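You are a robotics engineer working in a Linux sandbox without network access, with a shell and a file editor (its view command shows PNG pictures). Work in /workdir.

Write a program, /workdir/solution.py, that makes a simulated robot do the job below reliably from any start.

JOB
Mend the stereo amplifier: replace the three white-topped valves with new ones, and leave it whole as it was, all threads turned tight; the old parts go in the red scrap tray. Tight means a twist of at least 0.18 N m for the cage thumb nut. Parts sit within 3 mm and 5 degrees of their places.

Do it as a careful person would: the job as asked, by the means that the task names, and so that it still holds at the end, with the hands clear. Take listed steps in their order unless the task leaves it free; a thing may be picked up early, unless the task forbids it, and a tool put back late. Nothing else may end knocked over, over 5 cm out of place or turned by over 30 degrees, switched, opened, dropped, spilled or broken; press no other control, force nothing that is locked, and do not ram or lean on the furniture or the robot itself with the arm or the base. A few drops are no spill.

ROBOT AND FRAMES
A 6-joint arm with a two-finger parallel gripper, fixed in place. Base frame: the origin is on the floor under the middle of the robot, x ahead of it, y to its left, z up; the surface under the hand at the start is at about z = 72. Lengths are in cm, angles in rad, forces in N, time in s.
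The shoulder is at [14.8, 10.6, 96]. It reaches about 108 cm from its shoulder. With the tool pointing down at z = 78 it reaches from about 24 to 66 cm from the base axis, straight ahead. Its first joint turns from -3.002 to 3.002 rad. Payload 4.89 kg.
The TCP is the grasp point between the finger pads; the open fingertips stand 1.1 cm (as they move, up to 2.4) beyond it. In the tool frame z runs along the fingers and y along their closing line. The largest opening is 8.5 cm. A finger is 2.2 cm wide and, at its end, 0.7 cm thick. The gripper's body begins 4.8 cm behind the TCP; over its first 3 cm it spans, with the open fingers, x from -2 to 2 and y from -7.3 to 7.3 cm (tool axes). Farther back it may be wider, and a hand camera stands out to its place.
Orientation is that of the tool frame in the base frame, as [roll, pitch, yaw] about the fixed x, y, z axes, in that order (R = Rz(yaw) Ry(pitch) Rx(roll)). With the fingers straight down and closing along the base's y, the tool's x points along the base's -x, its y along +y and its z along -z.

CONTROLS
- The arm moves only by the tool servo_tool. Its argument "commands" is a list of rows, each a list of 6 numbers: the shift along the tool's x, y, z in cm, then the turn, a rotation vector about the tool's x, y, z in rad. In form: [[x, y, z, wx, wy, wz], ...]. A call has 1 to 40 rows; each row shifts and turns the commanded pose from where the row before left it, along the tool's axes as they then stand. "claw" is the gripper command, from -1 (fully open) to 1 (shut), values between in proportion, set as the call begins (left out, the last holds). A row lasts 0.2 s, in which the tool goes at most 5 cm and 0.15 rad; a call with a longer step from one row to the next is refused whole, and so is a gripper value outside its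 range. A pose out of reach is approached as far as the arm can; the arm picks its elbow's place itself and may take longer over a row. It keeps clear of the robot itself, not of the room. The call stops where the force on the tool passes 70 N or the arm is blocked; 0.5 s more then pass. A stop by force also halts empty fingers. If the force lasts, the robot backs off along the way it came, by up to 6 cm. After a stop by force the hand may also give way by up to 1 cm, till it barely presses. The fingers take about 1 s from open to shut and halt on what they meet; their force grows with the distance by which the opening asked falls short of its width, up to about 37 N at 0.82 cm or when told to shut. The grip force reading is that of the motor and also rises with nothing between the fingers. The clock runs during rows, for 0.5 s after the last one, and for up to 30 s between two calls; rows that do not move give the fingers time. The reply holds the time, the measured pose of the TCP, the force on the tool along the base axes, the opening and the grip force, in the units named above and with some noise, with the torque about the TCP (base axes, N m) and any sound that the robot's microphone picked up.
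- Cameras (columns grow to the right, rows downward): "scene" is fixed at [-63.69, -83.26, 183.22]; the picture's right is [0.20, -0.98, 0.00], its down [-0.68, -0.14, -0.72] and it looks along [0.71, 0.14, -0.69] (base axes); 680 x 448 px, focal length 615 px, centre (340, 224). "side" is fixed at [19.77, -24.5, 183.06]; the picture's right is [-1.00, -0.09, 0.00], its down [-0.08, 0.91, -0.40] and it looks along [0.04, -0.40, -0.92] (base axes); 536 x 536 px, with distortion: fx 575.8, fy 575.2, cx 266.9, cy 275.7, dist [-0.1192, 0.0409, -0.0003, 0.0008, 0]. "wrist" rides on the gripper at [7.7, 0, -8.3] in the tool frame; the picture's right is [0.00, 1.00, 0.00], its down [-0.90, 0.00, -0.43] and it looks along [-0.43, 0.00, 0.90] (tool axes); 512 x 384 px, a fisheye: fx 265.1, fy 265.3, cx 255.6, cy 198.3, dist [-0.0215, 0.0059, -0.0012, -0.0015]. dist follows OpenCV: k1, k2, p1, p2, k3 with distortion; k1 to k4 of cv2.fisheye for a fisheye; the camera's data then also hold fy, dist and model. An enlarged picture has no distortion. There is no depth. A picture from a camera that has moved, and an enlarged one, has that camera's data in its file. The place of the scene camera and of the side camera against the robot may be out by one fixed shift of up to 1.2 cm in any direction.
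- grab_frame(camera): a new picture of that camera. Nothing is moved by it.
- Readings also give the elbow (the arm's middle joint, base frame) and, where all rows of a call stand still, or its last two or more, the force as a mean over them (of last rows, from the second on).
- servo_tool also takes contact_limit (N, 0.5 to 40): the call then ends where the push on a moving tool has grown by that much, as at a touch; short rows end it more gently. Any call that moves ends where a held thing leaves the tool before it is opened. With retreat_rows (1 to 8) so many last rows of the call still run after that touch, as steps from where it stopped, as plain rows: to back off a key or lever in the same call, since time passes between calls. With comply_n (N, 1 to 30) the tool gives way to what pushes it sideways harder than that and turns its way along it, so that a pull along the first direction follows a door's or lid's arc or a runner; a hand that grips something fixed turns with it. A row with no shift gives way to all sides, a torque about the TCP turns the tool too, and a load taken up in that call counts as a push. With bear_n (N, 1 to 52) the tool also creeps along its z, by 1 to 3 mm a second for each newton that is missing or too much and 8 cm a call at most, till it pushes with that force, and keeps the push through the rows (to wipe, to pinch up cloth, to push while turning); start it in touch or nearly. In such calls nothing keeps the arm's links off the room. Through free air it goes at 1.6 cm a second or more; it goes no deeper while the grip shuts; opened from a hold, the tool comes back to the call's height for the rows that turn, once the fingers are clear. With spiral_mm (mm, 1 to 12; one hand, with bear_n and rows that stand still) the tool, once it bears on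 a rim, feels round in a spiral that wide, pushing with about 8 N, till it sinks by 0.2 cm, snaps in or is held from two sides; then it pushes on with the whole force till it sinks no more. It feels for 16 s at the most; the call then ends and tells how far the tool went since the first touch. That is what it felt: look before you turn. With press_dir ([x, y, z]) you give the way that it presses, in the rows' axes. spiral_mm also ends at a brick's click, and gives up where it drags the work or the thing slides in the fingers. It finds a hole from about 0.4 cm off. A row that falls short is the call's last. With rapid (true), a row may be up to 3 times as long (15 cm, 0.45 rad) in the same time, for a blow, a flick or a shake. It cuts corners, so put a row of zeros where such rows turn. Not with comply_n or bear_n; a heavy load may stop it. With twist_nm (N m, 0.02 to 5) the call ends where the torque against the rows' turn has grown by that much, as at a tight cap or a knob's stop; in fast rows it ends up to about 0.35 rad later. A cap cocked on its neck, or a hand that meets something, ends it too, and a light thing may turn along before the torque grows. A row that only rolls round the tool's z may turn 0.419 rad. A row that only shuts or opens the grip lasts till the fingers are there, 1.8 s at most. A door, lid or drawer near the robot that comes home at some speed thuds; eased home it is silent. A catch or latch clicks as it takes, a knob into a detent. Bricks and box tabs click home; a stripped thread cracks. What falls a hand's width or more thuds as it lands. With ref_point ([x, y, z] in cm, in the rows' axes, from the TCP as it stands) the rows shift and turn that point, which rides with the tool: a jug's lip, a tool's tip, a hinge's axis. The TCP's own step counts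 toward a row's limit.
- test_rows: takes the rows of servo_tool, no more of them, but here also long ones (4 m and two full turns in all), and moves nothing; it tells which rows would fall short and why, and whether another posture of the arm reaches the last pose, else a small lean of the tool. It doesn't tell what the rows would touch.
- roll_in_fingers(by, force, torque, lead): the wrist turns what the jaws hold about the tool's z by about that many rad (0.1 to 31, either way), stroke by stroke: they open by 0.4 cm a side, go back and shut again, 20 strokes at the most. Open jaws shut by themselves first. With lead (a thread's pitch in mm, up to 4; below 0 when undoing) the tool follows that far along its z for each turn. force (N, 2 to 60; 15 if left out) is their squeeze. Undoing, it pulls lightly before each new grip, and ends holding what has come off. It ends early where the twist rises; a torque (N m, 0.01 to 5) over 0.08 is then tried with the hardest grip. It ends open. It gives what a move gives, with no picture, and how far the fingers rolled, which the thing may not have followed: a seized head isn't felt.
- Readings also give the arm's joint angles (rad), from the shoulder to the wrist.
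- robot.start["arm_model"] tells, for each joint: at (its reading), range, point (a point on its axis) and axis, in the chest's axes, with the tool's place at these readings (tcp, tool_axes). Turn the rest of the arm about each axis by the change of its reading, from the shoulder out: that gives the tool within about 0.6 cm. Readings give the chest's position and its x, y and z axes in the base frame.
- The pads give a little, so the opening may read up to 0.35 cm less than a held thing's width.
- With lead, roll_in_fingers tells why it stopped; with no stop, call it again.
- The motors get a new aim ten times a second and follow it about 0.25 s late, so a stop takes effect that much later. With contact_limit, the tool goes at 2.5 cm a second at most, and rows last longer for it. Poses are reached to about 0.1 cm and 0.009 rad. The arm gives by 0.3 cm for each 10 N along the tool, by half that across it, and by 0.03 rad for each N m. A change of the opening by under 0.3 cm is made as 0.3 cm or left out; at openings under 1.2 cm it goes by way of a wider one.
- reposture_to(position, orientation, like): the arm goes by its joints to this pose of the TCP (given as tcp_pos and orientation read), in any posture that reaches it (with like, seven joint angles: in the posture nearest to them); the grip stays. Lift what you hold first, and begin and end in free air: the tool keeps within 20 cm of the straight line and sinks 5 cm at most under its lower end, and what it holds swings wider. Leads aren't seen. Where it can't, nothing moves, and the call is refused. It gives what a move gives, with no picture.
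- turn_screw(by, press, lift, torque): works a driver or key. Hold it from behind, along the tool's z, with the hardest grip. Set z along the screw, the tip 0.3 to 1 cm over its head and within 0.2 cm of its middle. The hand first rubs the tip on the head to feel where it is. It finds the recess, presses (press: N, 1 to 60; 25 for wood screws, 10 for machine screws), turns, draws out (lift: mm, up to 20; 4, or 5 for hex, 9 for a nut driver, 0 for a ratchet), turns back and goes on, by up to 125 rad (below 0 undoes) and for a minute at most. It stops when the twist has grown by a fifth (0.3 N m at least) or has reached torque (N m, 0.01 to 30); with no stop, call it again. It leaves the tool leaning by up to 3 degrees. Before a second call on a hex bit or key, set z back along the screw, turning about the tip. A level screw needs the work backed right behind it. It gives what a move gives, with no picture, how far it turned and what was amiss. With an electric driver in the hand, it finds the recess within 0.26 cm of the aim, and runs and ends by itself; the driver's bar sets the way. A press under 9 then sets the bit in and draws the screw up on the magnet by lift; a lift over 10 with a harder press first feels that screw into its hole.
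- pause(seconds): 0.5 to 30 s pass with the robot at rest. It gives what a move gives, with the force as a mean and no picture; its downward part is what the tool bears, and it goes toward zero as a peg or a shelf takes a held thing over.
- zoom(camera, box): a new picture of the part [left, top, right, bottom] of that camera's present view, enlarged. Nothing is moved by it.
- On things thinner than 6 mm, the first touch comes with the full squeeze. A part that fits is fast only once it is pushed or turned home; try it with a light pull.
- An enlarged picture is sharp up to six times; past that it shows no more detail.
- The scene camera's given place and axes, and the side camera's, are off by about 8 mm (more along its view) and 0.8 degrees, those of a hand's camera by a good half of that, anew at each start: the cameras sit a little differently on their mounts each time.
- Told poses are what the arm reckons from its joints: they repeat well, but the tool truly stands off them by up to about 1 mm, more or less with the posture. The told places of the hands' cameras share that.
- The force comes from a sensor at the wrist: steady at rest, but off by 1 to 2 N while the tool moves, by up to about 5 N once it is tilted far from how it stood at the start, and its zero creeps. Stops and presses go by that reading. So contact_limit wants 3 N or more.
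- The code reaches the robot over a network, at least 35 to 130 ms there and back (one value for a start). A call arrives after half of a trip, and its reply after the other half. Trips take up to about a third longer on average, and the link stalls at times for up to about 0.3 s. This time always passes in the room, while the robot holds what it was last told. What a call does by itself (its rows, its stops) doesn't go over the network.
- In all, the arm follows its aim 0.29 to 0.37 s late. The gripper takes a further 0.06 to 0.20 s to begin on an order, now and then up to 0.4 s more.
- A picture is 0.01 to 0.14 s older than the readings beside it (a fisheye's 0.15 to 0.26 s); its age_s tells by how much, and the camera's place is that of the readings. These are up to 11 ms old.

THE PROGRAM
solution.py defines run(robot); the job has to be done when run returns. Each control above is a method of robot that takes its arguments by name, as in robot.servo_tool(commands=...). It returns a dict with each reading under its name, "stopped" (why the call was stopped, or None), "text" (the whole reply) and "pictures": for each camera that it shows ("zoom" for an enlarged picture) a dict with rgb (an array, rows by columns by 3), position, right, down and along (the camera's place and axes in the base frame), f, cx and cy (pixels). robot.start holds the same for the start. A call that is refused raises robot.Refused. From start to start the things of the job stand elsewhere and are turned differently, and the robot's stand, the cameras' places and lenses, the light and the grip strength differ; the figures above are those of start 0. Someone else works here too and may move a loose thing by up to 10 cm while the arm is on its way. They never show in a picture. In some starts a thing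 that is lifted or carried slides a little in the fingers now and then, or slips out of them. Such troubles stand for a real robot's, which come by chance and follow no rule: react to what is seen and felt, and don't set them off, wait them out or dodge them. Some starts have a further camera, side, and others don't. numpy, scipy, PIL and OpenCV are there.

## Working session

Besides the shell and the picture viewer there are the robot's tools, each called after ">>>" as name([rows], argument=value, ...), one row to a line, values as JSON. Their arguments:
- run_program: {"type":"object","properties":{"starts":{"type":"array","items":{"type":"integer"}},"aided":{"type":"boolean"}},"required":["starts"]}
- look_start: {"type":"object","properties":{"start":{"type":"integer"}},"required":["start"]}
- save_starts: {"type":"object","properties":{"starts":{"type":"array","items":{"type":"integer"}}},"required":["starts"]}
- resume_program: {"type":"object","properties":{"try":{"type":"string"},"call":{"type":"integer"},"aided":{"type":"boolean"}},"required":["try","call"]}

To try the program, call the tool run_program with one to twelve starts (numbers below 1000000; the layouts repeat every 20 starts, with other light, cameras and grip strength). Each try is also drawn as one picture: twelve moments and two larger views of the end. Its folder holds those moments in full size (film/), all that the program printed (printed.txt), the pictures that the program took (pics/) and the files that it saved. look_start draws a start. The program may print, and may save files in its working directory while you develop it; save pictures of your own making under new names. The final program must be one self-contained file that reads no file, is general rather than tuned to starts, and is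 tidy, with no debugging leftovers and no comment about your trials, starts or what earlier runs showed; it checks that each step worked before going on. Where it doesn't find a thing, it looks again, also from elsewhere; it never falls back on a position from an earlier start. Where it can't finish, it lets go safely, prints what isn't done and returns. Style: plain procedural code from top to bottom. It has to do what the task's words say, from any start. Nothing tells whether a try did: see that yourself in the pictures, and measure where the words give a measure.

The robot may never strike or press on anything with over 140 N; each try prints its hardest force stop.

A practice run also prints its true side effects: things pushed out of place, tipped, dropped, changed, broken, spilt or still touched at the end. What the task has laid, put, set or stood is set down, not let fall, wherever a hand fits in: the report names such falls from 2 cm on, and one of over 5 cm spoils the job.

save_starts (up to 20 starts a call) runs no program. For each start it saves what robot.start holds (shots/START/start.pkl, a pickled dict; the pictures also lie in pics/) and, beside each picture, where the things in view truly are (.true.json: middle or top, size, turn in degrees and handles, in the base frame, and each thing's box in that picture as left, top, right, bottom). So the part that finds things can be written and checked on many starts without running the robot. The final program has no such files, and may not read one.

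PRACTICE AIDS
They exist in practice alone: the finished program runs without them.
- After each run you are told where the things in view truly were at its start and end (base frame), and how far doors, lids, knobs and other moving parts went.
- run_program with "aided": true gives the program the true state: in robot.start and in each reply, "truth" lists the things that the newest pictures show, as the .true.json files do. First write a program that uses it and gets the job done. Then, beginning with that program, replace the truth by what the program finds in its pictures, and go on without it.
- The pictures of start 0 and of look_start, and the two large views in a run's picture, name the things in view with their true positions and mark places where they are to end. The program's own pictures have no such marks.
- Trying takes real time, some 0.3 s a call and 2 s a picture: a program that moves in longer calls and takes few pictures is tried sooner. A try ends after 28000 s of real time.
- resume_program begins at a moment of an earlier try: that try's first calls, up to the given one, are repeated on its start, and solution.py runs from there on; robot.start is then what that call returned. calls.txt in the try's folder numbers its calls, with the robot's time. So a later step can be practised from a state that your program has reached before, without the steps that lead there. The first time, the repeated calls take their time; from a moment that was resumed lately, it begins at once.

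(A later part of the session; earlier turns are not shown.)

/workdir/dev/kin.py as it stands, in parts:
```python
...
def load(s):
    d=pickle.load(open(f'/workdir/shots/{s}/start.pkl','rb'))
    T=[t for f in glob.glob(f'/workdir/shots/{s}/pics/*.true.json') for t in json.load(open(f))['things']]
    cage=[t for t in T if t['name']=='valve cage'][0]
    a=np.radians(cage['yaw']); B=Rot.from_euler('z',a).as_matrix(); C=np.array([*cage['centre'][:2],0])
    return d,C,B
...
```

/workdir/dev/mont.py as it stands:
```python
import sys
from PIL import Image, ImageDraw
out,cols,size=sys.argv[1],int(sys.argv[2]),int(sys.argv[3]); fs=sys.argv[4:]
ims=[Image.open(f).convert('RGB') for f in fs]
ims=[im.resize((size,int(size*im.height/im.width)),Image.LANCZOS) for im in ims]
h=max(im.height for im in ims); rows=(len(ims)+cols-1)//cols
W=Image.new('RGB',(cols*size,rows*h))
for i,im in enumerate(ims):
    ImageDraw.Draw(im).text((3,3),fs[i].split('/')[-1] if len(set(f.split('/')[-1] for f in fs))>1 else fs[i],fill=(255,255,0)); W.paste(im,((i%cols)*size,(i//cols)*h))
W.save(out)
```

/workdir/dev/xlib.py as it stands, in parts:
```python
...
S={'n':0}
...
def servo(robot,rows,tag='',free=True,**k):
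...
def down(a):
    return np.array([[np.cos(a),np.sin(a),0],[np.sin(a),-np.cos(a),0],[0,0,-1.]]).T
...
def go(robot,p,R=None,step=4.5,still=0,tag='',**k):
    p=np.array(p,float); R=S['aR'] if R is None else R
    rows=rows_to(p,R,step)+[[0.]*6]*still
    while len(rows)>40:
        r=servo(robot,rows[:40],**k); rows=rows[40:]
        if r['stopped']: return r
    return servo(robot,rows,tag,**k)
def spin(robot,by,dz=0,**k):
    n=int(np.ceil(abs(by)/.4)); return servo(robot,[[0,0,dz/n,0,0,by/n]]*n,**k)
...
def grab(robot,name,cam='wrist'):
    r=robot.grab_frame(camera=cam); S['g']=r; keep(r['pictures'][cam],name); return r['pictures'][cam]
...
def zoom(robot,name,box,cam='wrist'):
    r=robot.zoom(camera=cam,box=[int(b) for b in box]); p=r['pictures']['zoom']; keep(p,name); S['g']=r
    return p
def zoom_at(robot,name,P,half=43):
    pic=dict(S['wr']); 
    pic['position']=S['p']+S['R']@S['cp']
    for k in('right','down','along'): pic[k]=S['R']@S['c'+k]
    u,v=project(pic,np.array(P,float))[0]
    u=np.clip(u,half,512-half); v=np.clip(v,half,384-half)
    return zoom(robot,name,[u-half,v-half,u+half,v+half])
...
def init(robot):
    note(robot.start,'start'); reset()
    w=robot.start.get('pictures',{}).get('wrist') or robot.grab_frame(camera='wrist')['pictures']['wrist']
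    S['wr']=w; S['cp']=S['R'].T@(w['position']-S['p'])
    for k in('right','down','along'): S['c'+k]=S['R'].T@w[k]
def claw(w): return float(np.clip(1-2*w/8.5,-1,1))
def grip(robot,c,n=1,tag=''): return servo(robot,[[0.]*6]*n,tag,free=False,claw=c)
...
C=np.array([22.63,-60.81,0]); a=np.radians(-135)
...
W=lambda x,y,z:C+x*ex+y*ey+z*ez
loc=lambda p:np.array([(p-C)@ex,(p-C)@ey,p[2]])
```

View /workdir/v/a.png

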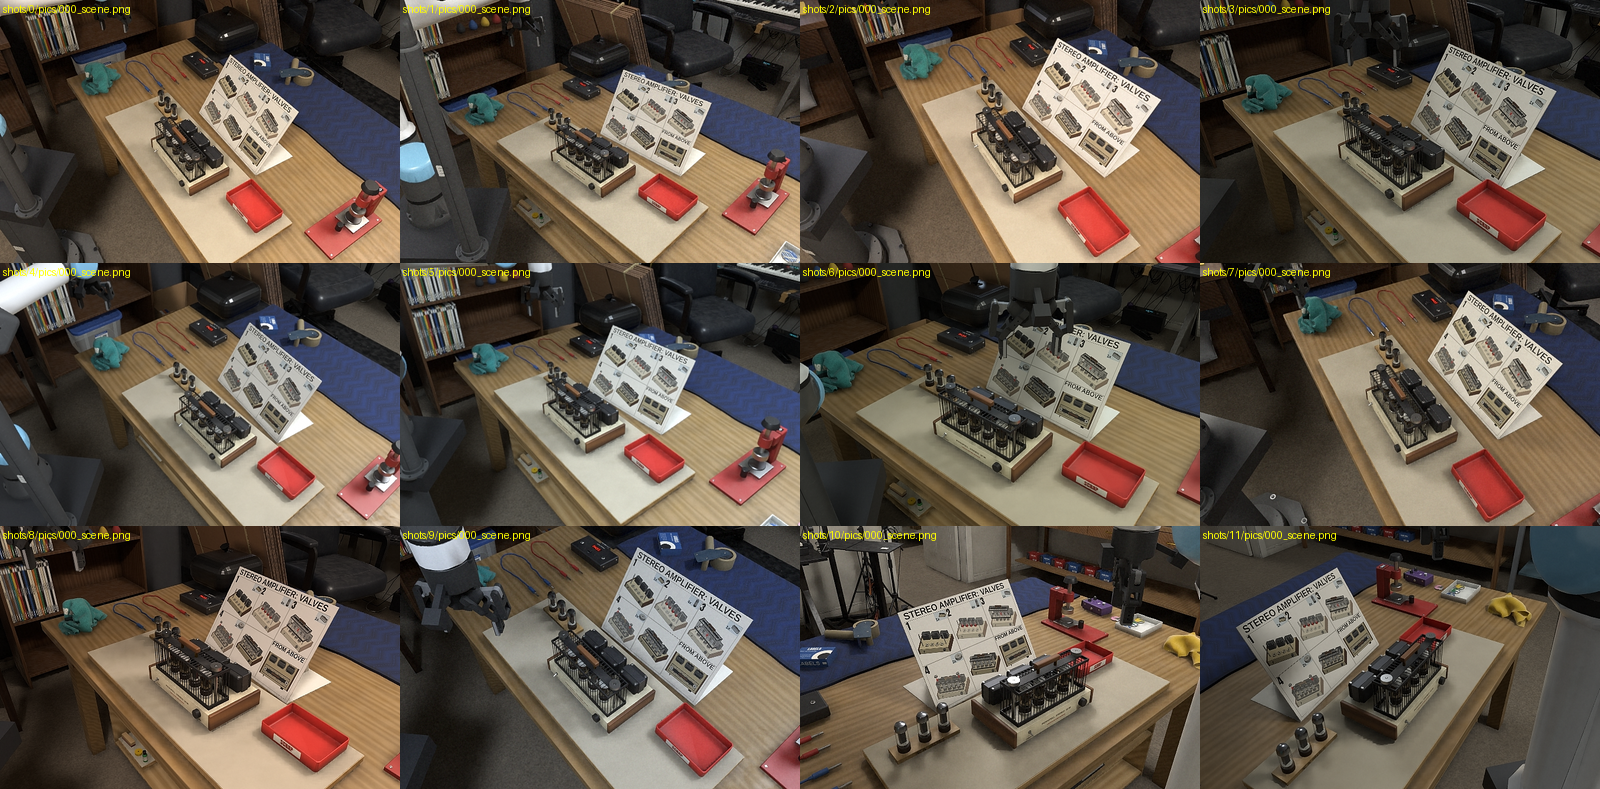

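View /workdir/v/b.png

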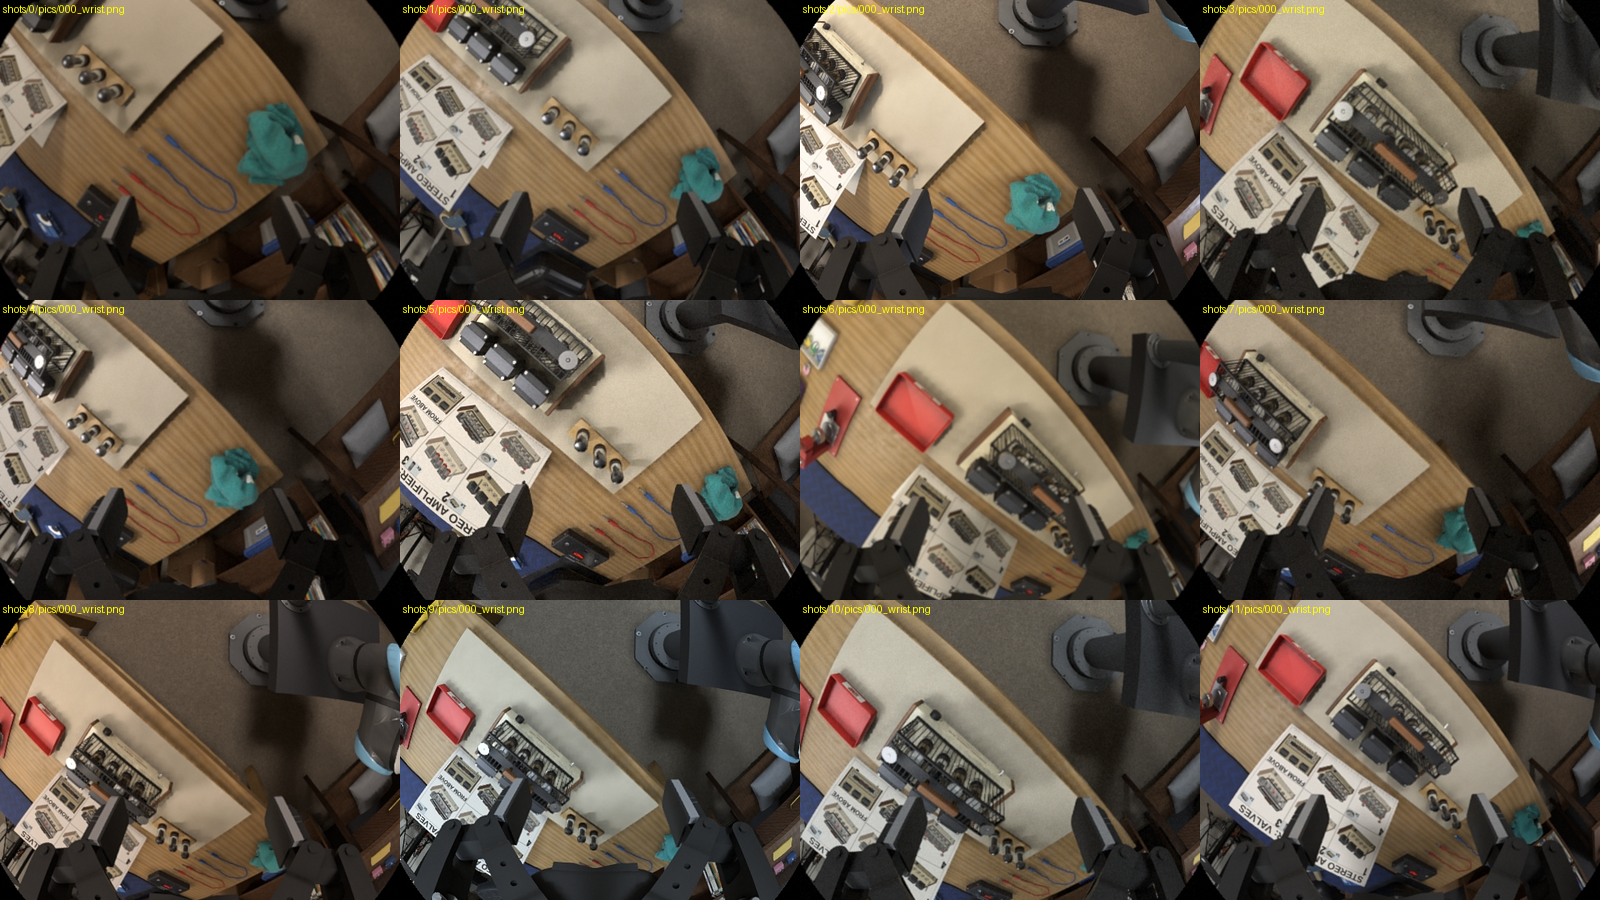

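```bash
cd /workdir; python3 dev/mont.py v/a.png 3 512 runs/008_start{1,2,3,5,8,15}/survey.png; python3 dev/mont.py v/b.png 6 260 runs/008_start{1,3,8}/{cal0,cal1,cal2,cal3,nadir,v1}.png; python3 -c "
import pickle
d=pickle.load(open('shots/0/start.pkl','rb')); print(d.keys()); print({k:(v if k!='rgb' else v.shape) for k,v in d['pictures']['wrist'].items()}); print(d['arm_model'])"
```

```text
dict_keys(['stopped', 'text', 'time', 'tcp_pos', 'orientation', 'force', 'torque', 'width', 'finger_force', 'joint angles', 'elbow', 'chest position', 'chest axes', 'pictures', 'arm_model'])
{'position': array([ 50.73, -26.25, 118.16]), 'right': array([4.0e-04, 1.0e+00, 2.1e-03]), 'down': array([ 0.9032, -0.0013,  0.4292]), 'along': array([ 0.4292,  0.0017, -0.9032]), 'f': 265.1, 'cx': 255.6, 'cy': 198.3, 'fy': 265.3, 'dist': array([-0.0215,  0.0059, -0.0012, -0.0015]), 'model': 'fisheye', 'age_s': 0.174, 'rgb': (384, 512, 3)}
{'at': [-0.69429, 0.19164, 0.0, 1.47323, 1.66312, 1.57097, -0.69499], 'range': [[-2.96706, 2.96706], [-1.65806, 1.95477], [0.0, 0.0], [0.03491, 2.86234], [-1.15192, 4.76475], [-2.96706, 2.96706], [-3.05433, 3.05433]], 'point': [[6.0, 0.0, 0.0], [14.83, 10.61, 0.0], [14.83, 10.61, 0.0], [12.67, -4.64, 41.72], [42.67, -29.61, 38.03], [50.79, -19.85, 38.03], [58.46, -26.24, 28.02]], 'axis': [[0.0, 0.0, 1.0], [0.6398, 0.7686, 0.0], [0.0, 0.0, 0.0], [0.6398, 0.7686, 0.0], [-0.6398, -0.7686, 0.0], [-0.7686, 0.6398, 0.0019], [-0.0015, 0.0011, -1.0]], 'slides': [False, False, False, False, False, False, False], 'tcp': [58.44, -26.22, 13.81], 'tool_axes': [[-1.0, -0.0007, 0.0015], [-0.0007, 1.0, 0.0011], [-0.0015, 0.0011, -1.0]]}
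```

View /workdir/v/a.png

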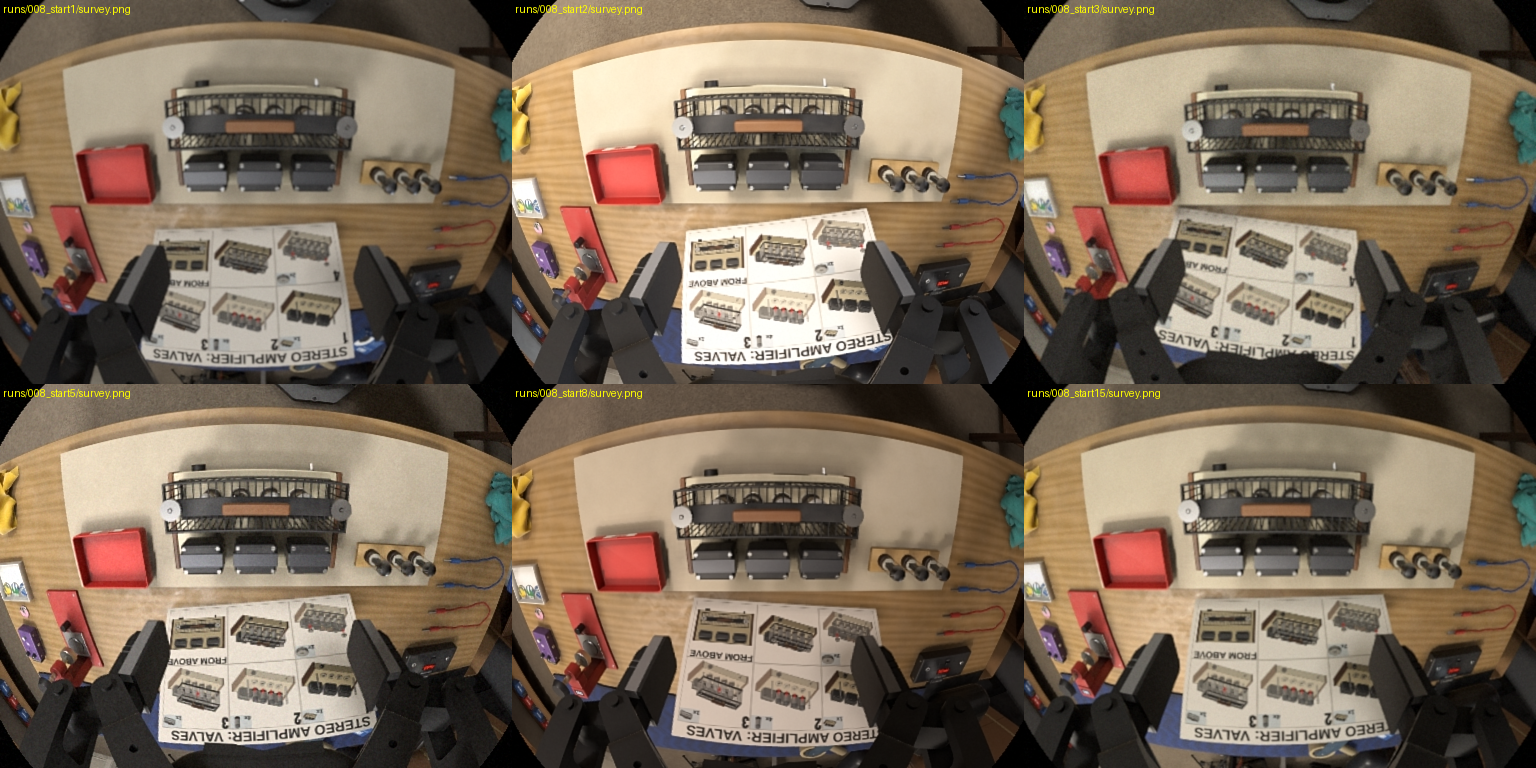

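View /workdir/v/b.png

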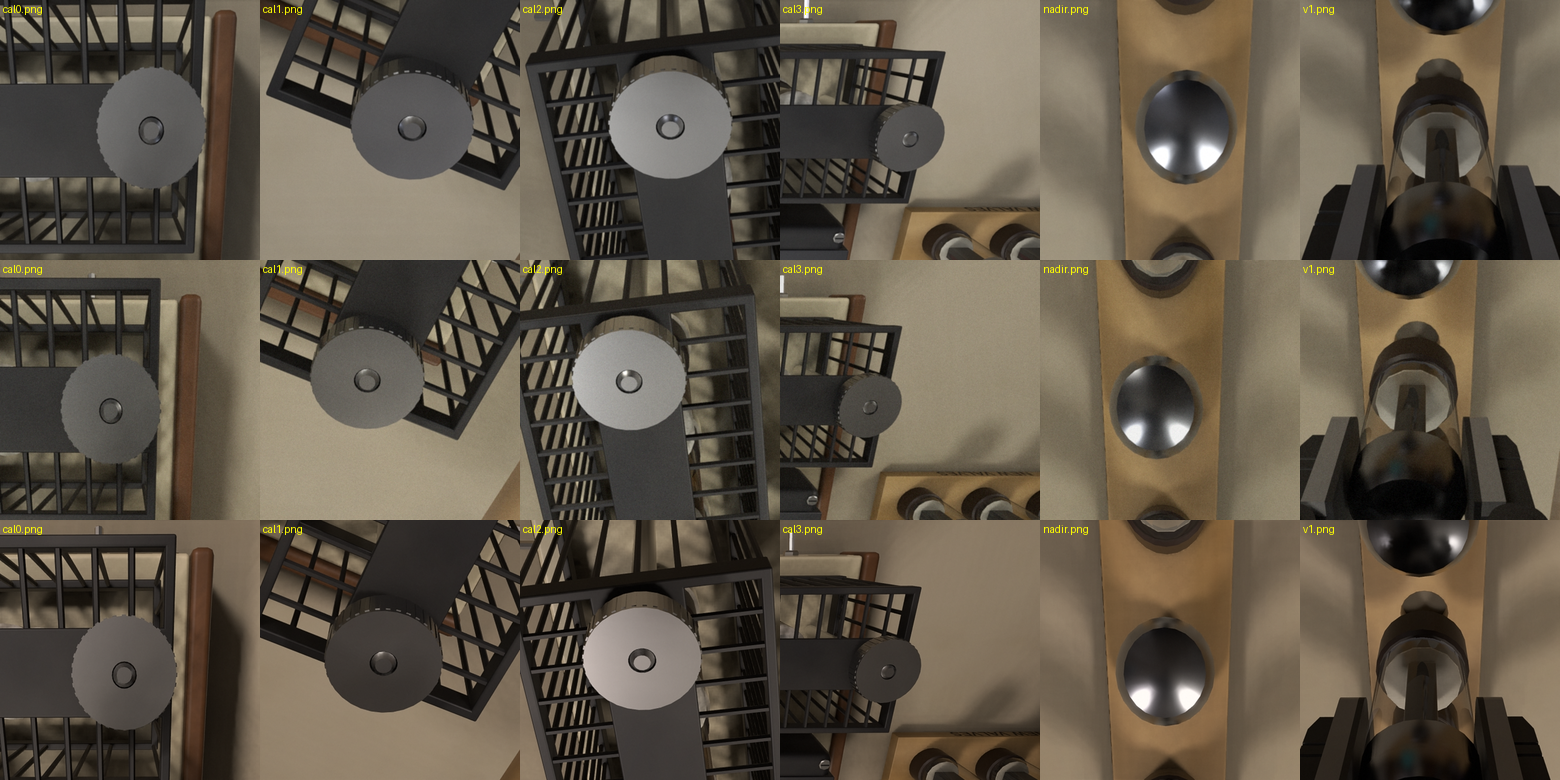

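```bash
cd /workdir; grep -E "^(turn|tight|  p|   T cage thumb|touch|open)" runs/007_start0/printed.txt | tail -60 | cut -c1-190; ls runs/008_start1/pics | head -8; tail -5 runs/007_start0/calls.txt | cut -c1-250
```

```text
   T cage thumb nut [-10.8, 0.04, 90.7] -165.0 0 [90.0, 91.4]
   T cage thumb nut [26.04, -7.95, 75.5] -124.0 0 [74.8, 76.2]
turn 560.0 p [-10.8, 0.07, 93.21] tilt [0.0, -0.002] F [-1.6, 2.5, 2.2] T [0.27, 0.02, 0.02] w 2.73 36.6 q6 2.85
   T cage thumb nut [-10.8, 0.04, 90.7] -134.0 0 [90.0, 91.4]
   T cage thumb nut [26.04, -7.95, 75.5] -124.0 0 [74.8, 76.2]
turn 571.3 p [-10.88, -0.01, 93.19] tilt [-0.002, -0.001] F [-0.6, -1.0, -1.3] T [0.08, -0.06, -0.24] w 2.69 36.6 q6 0.778 stopped in row 11: the torque grew by the amount asked; the 
   T cage thumb nut [-10.8, 0.04, 90.6] 12.0 0 [89.9, 91.3]
   T cage thumb nut [26.04, -7.95, 75.5] -124.0 0 [74.8, 76.2]
tight 572.3 p [-10.88, -0.01, 93.19] tilt [-0.002, -0.001] F [0.6, -0.5, -1.1] T [0.06, 0.1, -0.23] w 2.69 36.8 q6 0.791 stopped in row 2: the torque grew by the amount asked; the c
  p 573.3 p [-10.88, -0.01, 93.19] tilt [-0.002, 0.0] F [0.5, -1.2, -1.1] T [-0.01, 0.02, -0.08] w 2.69 36.5 q6 0.785 mean force: [0.5, -0.55, -0.76]
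   T cage thumb nut [-10.8, 0.04, 90.6] 11.0 0 [89.9, 91.3]
   T cage thumb nut [26.04, -7.95, 75.5] -124.0 0 [74.8, 76.2]
tight 574.3 p [-10.88, -0.01, 93.19] tilt [-0.002, -0.001] F [-0.2, -0.8, -1.1] T [0.1, -0.03, -0.26] w 2.69 36.8 q6 0.796 stopped in row 2: the torque grew by the amount asked; the c
  p 575.4 p [-10.88, -0.01, 93.19] tilt [-0.002, -0.001] F [-0.3, -1.2, -1.2] T [-0.02, -0.06, -0.1] w 2.69 36.7 q6 0.791 mean force: [-0.46, -0.74, -0.82]
   T cage thumb nut [-10.8, 0.04, 90.6] 11.0 0 [89.9, 91.3]
   T cage thumb nut [26.04, -7.95, 75.5] -124.0 0 [74.8, 76.2]
tight 576.4 p [-10.88, -0.01, 93.19] tilt [-0.002, -0.001] F [-0.5, 0.1, -0.4] T [0.11, -0.04, -0.24] w 2.69 36.6 q6 0.803 stopped in row 2: the torque grew by the amount asked; the c
  p 577.4 p [-10.88, -0.01, 93.19] tilt [-0.002, -0.001] F [-0.1, -1.5, -1.2] T [0.17, 0.03, -0.08] w 2.69 36.5 q6 0.799 mean force: [-0.37, -0.59, -0.9]
   T cage thumb nut [-10.8, 0.04, 90.6] 11.0 0 [89.9, 91.3]
   T cage thumb nut [26.04, -7.95, 75.5] -124.0 0 [74.8, 76.2]
open 578.8 p [-10.88, -0.01, 93.19] tilt [-0.002, 0.0] F [-0.5, -0.3, -1.4] T [0.05, -0.06, -0.02] w 4.51 0.0 q6 0.789 mean force: [-0.34, -0.43, -1.32]
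   T cage thumb nut [-10.8, 0.04, 90.6] 11.0 0 [89.9, 91.3]
   T cage thumb nut [10.9, -0.03, 92.6] -9.0 1 [91.9, 93.4]
touch 598.3 p [10.79, -0.0, 93.13] tilt [-0.004, -0.001] F [-0.5, -0.4, -0.8] T [0.06, -0.12, 0.0] w 2.73 36.6 q6 -2.848 stopped in row 16: the force on the tool changed by as much 
   T cage thumb nut [-10.8, 0.04, 90.6] 11.0 0 [89.9, 91.3]
   T cage thumb nut [10.83, 0.04, 91.2] -9.0 0 [90.5, 91.9]
turn 603.3 p [10.8, -0.01, 93.02] tilt [-0.002, 0.002] F [3.1, 0.2, 1.8] T [0.21, -0.13, 0.03] w 2.73 36.6 q6 2.852
   T cage thumb nut [-10.8, 0.04, 90.6] 11.0 0 [89.9, 91.3]
   T cage thumb nut [10.83, 0.04, 91.1] 26.0 0 [90.4, 91.8]
turn 614.8 p [10.83, 0.01, 92.97] tilt [-0.0, -0.0] F [2.7, 0.4, 4.3] T [0.17, -0.15, 0.03] w 2.73 36.8 q6 2.847
   T cage thumb nut [-10.8, 0.04, 90.6] 11.0 0 [89.9, 91.3]
   T cage thumb nut [10.83, 0.04, 91.0] 59.0 0 [90.3, 91.7]
turn 626.1 p [10.81, 0.02, 92.82] tilt [0.001, 0.002] F [2.5, 0.9, 2.0] T [-0.03, -0.03, 0.02] w 2.73 37.1 q6 2.852
   T cage thumb nut [-10.8, 0.04, 90.6] 11.0 0 [89.9, 91.3]
   T cage thumb nut [10.83, 0.04, 90.9] 91.0 0 [90.2, 91.6]
turn 638.1 p [10.78, -0.04, 92.71] tilt [-0.0, 0.002] F [-0.8, -0.7, 1.8] T [0.1, -0.12, 0.04] w 2.76 36.7 q6 2.852
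   T cage thumb nut [-10.8, 0.04, 90.6] 11.0 0 [89.9, 91.3]
   T cage thumb nut [10.83, 0.04, 90.8] 124.0 0 [90.1, 91.5]
turn 649.3 p [10.76, -0.04, 92.68] tilt [0.001, 0.002] F [-0.3, -0.1, 3.8] T [0.1, -0.06, 0.04] w 2.76 36.9 q6 2.85
   T cage thumb nut [-10.8, 0.04, 90.6] 11.0 0 [89.9, 91.3]
   T cage thumb nut [10.83, 0.04, 90.7] 157.0 0 [90.0, 91.4]
turn 660.3 p [10.78, -0.05, 92.52] tilt [0.002, 0.0] F [0.3, -0.1, 2.1] T [0.05, 0.02, 0.04] w 2.8 37.0 q6 2.852
   T cage thumb nut [-10.8, 0.04, 90.6] 11.0 0 [89.9, 91.3]
   T cage thumb nut [10.83, 0.04, 90.7] -170.0 0 [90.0, 91.4]
turn 670.2 p [10.8, -0.01, 92.37] tilt [-0.003, -0.0] F [-0.3, -0.2, -0.6] T [-0.11, -0.06, 0.02] w 2.69 36.7 q6 0.794 stopped in row 12: the torque grew by the amount asked; the 
   T cage thumb nut [-10.8, 0.04, 90.6] 11.0 0 [89.9, 91.3]
   T cage thumb nut [10.83, 0.04, 90.6] -3.0 0 [89.9, 91.3]
tight 672.2 p [10.8, -0.01, 92.37] tilt [-0.003, -0.0] F [0.1, 1.3, -1.3] T [-0.13, 0.02, -0.1] w 2.69 36.5 q6 0.894 stopped in row 4: the torque grew by the amount asked; the c
  p 673.3 p [10.8, -0.01, 92.36] tilt [-0.003, -0.0] F [0.0, -0.2, -1.4] T [-0.13, 0.03, -0.02] w 2.69 36.8 q6 0.892 mean force: [0.02, 0.46, -1.1]
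   T cage thumb nut [-10.8, 0.04, 90.6] 11.0 0 [89.9, 91.3]
   T cage thumb nut [10.83, 0.04, 90.6] -10.0 0 [89.9, 91.3]
tight 674.3 p [10.8, -0.01, 92.36] tilt [-0.003, -0.003] F [-0.8, 0.3, -0.9] T [-0.05, -0.12, -0.13] w 2.69 36.6 q6 0.906 stopped in row 3: the torque grew by the amount asked; the c
  p 675.4 p [10.8, -0.01, 92.36] tilt [-0.004, -0.002] F [-0.9, -1.5, -1.0] T [0.13, -0.04, -0.05] w 2.69 36.6 q6 0.904 mean force: [-0.85, -0.2, -0.62]
   T cage thumb nut [-10.8, 0.04, 90.6] 11.0 0 [89.9, 91.3]
   T cage thumb nut [10.83, 0.04, 90.6] -10.0 0 [89.9, 91.3]
tight 676.4 p [10.8, -0.01, 92.36] tilt [-0.003, -0.001] F [-0.3, -0.2, -0.8] T [-0.15, -0.01, -0.12] w 2.69 36.4 q6 0.923 stopped in row 2: the torque grew by the amount asked; the c
  p 677.5 p [10.8, -0.01, 92.35] tilt [-0.003, -0.001] F [-0.6, 0.3, -0.8] T [0.06, -0.06, -0.1] w 2.69 37.1 q6 0.918 mean force: [-0.46, 0.28, -0.47]
   T cage thumb nut [-10.8, 0.04, 90.6] 11.0 0 [89.9, 91.3]
   T cage thumb nut [10.83, 0.04, 90.6] -11.0 0 [89.9, 91.3]
open 678.8 p [10.8, -0.01, 92.36] tilt [-0.003, -0.001] F [-0.2, 0.2, -0.9] T [-0.01, -0.03, -0.01] w 4.48 0.1 q6 0.916 mean force: [-0.38, 0.21, -0.75]
000_scene.json
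000_scene.png
000_side.json
000_side.png
000_wrist.json
000_wrist.png
002_wrist.json
002_wrist.png
389 677.5 s pause
390 677.5 s grab_frame
391 678.8 s servo_tool
392 680.1 s servo_tool
393 681.7 s servo_tool
```

```bash
cd /workdir; cat > dev/proxy.py <<'EOF'


# ---- development wrapper (not part of the final program) ----
import pickle as _pk, traceback as _tb, sys as _sys
_LOG = []
_WORDS = ('valve', 'nut', 'scrap', 'amp', 'tray')
def _keep(name, k, r):
    e = {q: r.get(q) for q in ('time', 'tcp_pos', 'orientation', 'force', 'torque', 'width', 'finger_force', 'joint angles', 'stopped', 'text')}
    e['call'] = name
    e['args'] = {q: (v if q != 'commands' else (len(v), np.round(np.sum(v, 0), 3).tolist())) for q, v in k.items()}
    f = _sys._getframe(2); st = []
    while f is not None and len(st) < 8 and f.f_code.co_name != 'run':
        st.append('%s:%d' % (f.f_code.co_name, f.f_lineno)); f = f.f_back
    e['stack'] = st
    T = r.get('truth')
    if T is not None:
        T = T if isinstance(T, list) else T['things']
        e['truth'] = [{q: t[q] for q in t if q != 'box'} for t in T if any(w in t['name'] for w in _WORDS)]
    e['pics'] = {c: {q: v for q, v in p.items() if q != 'rgb'} for c, p in (r.get('pictures') or {}).items()}
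    _LOG.append(e)
    with open('log.pkl', 'ab') as fh: _pk.dump(e, fh)
class _Proxy:
    def __init__(s, robot): s._r = robot; s.start = robot.start; s.Refused = robot.Refused
    def __getattr__(s, name):
        f = getattr(s._r, name)
        def g(**k):
            r = f(**k); _keep(name, k, r); return r
        return g
_run = run
def run(robot):
    _keep('start', {}, robot.start)
    _run(_Proxy(robot))
EOF
cat > dev/e8.py <<'EOF'
import builtins
_fh=open('dbg.txt','a')
def print(*x): builtins.print(*x,file=_fh,flush=True)
def things(robot,cam='scene'):
    T=robot.grab_frame(camera=cam)['truth']; return T if isinstance(T,list) else T['things']
def where(robot,word,P,cam='wrist'):
    c=[np.array(t.get('centre',t.get('top'))) for t in things(robot,cam) if word in t['name']]
    if not c: return P
    c=min(c,key=lambda q:np.linalg.norm((q-P)[:2]))
    if np.linalg.norm((c-P)[:2])>.25: print('MOVED',word,loc(P).round(1),loc(c).round(1)); return c
    return P
def turn_to(robot,R):
    d=Rot.from_matrix(S['aR'].T@R).as_rotvec()[2]; q=S['r']['joint angles'][-1]
    if abs(q+d)>2.9: d-=np.sign(d)*2*np.pi
    if abs(d)>.2: spin(robot,d)
def nadir(robot,name,P,z,R,half=50):
    turn_to(robot,R); go(robot,np.array([P[0],P[1],z])-7.7*R[:,0],R,still=1); zoom_at(robot,name,P,half)
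def unscrew(robot,x):
    go(robot,W(x,0,100),FR,claw=claw(4.2))
    q=S['r']['joint angles'][-1]
    spin(robot,2.85-q)
    go(robot,W(x,0,92.4),still=1)
    for i in range(12):
        grip(robot,1)
        spin(robot,-5.7,-.09,free=False)
        f0=S['r']['force'][2]
        if i>=5:
            r=servo(robot,[[0,0,-.25,0,0,0],[0]*6,[0]*6],'pull',free=False)
            if r['force'][2]-f0>-2.5 : break
            servo(robot,[[0,0,.25,0,0,0]],free=False)
        grip(robot,claw(3.8))
        spin(robot,5.7,S['ap'][2]-(92.4+.09*(i+1)))
    servo(robot,[[0,0,-.5,0,0,0]]*8,contact_limit=6)
    spin(robot,q-S['r']['joint angles'][-1])
def put(robot,p,z,name,w=4.2):
    go(robot,W(*p,S['ap'][2]),still=1); zoom(robot,name,[186,140,326,280]); things(robot,'wrist'); go(robot,W(*p,z+1))
    go(robot,W(*p,z-1),step=.1,contact_limit=4,tag='put'); grip(robot,claw(w)); go(robot,W(*p,102))
def pull(robot,x):
    go(robot,W(x,0,103),LF,claw=claw(5)); go(robot,W(x,0,91)); go(robot,W(x,0,87.5),step=.5,contact_limit=5)
    grip(robot,1,2,'grip'); go(robot,W(x,0,90),step=.2,tag='pull'); go(robot,W(x,0,103)); things(robot,'wrist')
def lay(robot,x,tilt,name):
    t=np.radians(tilt)
    R=Rot.from_rotvec(ex*t).as_matrix()@down(a+np.pi/2)
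    go(robot,W(x,8,103)); go(robot,W(x,8,97),down(a+np.pi/2),still=1); grab(robot,name+'t')
    T=where(robot,'scrap',W(30,11.5,0))
    tcp=W(x,15.5,75.2+.8*np.sin(t))-7.4*R[:,2]+(T-W(30,11.5,0))*[1,1,0]
    go(robot,tcp+[0,0,8],R,tag='tilt')
    go(robot,tcp+[0,0,1]); go(robot,tcp-[0,0,1],step=.1,contact_limit=4,tag='lay'); things(robot,'wrist')
    grip(robot,claw(4.5),3,'open'); go(robot,S['ap']-3*R[:,2]+[0,0,2]); go(robot,S['ap']+[0,0,12]); go(robot,W(x,8,103),down(a+np.pi/2))
    go(robot,W(x,8,103),LF)
def new(robot,xh,x,name):
    go(robot,W(xh,11.5,103),LF,claw=claw(5)); nadir(robot,name+'n',W(xh,11.5,82),92,LF); P=where(robot,'mirror',W(xh,11.5,0))*[1,1,0]
    go(robot,P+[0,0,92]); go(robot,P+[0,0,86]); go(robot,P+[0,0,82.7],step=.5,contact_limit=5)
    grip(robot,1,2,'grip'); zoom(robot,name+'r',[186,140,326,280]); go(robot,P+[0,0,85],step=.2,tag='take'); go(robot,P+[0,0,103])
    nadir(robot,name+'s',W(x,0,80.2),101,LF); things(robot,'wrist')
    go(robot,W(x,0,101)); go(robot,W(x,0,90),still=1,tag='over'); things(robot,'wrist'); zoom(robot,name+'b',[186,140,326,280])
    go(robot,W(x,0,86),step=.1,contact_limit=4,tag='touch')
    for i in range(12):
        r=servo(robot,[[0,0,.1,0,0,0]]*2+[[0]*6]*2,'push',free=False)
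        if r['force'][2]>30 or 'snap' in r['text']: break
    things(robot,'wrist')
    grip(robot,claw(5)); go(robot,W(x,0,103))
def screw(robot,p,x,name):
    go(robot,W(*p,103),FR,claw=claw(4.5),still=1); grab(robot,name+'w'); nadir(robot,name+'n',W(*p,76.2),88,FR); P=where(robot,'nut',W(*p,0))*[1,1,0]
    go(robot,P+[0,0,88]); go(robot,P+[0,0,77.3]); grip(robot,1,1,'grip'); go(robot,P+[0,0,100]); nadir(robot,name+'s',W(x,0,91.4),97,FR); go(robot,W(x,0,97))
    q=S['r']['joint angles'][-1]; spin(robot,-2.85-q)
    go(robot,W(x,0,95),still=1); things(robot,'wrist'); zoom(robot,name+'h',[206,190,306,290])
    go(robot,W(x,0,92),step=.1,contact_limit=4,tag='touch')
    for i in range(12):
        servo(robot,[[0,0,.1,0,0,0]],free=False)
        r=spin(robot,5.7,.09,free=False,tag='turn',twist_nm=.12)
        if r['stopped']: break
        grip(robot,claw(3.8)); spin(robot,-5.7,-.1); grip(robot,1)
    for i in range(10):
        r=servo(robot,[[0,0,0,0,0,.01]]+[[0]*6]*2,'tight',free=False)
        if abs(r['torque'][2])>(.35 if x<0 else .6): break
    grip(robot,claw(4.5),tag='open'); go(robot,W(x,0,100)); spin(robot,q-S['r']['joint angles'][-1])
def run(robot):
    global C,a,ex,ey,FR,LF
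    T=robot.start['truth']; T=T if isinstance(T,list) else T['things']
    cage=[t for t in T if t['name']=='valve cage'][0]
    a=np.radians(cage['yaw']); C=np.array([*(np.round(np.array(cage['centre'][:2])/.70711)*.70711),0])
    ex=np.array([np.cos(a),np.sin(a),0]); ey=np.array([-np.sin(a),np.cos(a),0])
    init(robot); json.dump({'C':C.tolist(),'a':a},open('frame.json','w'))
    FR=down(a-np.pi/2); LF=down(a+np.pi)
    turn_to(robot,FR); go(robot,W(0,2,115),FR,still=1); grab(robot,'survey')
    n=0
    for x,z,ang,off in ((-10.8,99,-np.pi/2,7.7),(-10.8,97,-np.pi/2+2,0),(-10.8,97,-np.pi/2-1.7,0),(0,104,-np.pi/2,3),(10.8,97,-np.pi/2-1.7,0),(10.8,97,-np.pi/2+2,0),(10.8,99,-np.pi/2,7.7)):
        R=down(a+ang); turn_to(robot,R)
        go(robot,W(x,0,z)-off*R[:,0],R,still=1,tag='cal')
        for xx in ((x,) if x else (-10.8,10.8)):
            zoom_at(robot,'cal%d'%n,W(xx,0,91.3),50); n+=1
    go(robot,W(10.8,0,96),claw=1); go(robot,W(10.8,0,92),step=.1,contact_limit=4,tag='feel'); go(robot,W(10.8,0,100))
    for x,p,nm in ((-10.8,(20,-8),'pa'),(10.8,(26,-8),'pb')):
        unscrew(robot,x); go(robot,W(x,0,100),FR); put(robot,p,77.3,nm)
    nadir(robot,'hole',W(10.8,0,90),99,FR)
    go(robot,W(0,0,100),LF); go(robot,W(0,0,93.2)); grip(robot,1); grab(robot,'cage0')
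    go(robot,W(0,0,107),step=.5,contact_limit=8,tag='lift'); grab(robot,'cage1'); put(robot,(-28.5,-5),88,'cage2')
    go(robot,W(0,2,115),FR,still=1); grab(robot,'survey2')
    for i,x in enumerate((-6.9,-2.3,2.3,6.9)): nadir(robot,'top%d'%i,W(x,0,88),99,LF)
    for x,xt,n in ((-6.9,35,'f0'),(-2.3,30,'f1'),(6.9,25,'f2')):
        pull(robot,x); lay(robot,xt,57,n)
    go(robot,W(0,2,115),FR,still=1); grab(robot,'survey3')
    for xh,x,n in ((-23.5,6.9,'g0'),(-29,-2.3,'g1'),(-34.5,-6.9,'g2')):
        new(robot,xh,x,n)
    go(robot,W(-25,2,115),FR,still=1); grab(robot,'survey4')
    for i,x in enumerate((-10.8,10.8)): nadir(robot,'phole%d'%i,W(-28.5+x,-5,84.7),96,FR)
    P=where(robot,'valve cage',W(-28.5,-5,0))*[1,1,0]
    go(robot,P+[0,0,103],LF); go(robot,P+[0,0,88]); grip(robot,1); go(robot,P+[0,0,107],step=2); go(robot,W(0,0,107),step=2,still=1); grab(robot,'cage3')
    go(robot,W(0,0,96),step=.5,contact_limit=5,tag='cage',still=1); grab(robot,'cage4')
    go(robot,W(0,0,92),step=.15,contact_limit=5,tag='cage'); grip(robot,claw(4)); go(robot,W(0,0,100))
    screw(robot,(20,-8),-10.8,'na')
    screw(robot,(26,-8),10.8,'nb')
    go(robot,W(0,2,115),FR,still=1); grab(robot,'survey5')
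EOF
cat dev/xlib.py dev/e8.py dev/proxy.py > solution.py; python3 -c "import ast;ast.parse(open('solution.py').read())"
```

```text
(no output)
```

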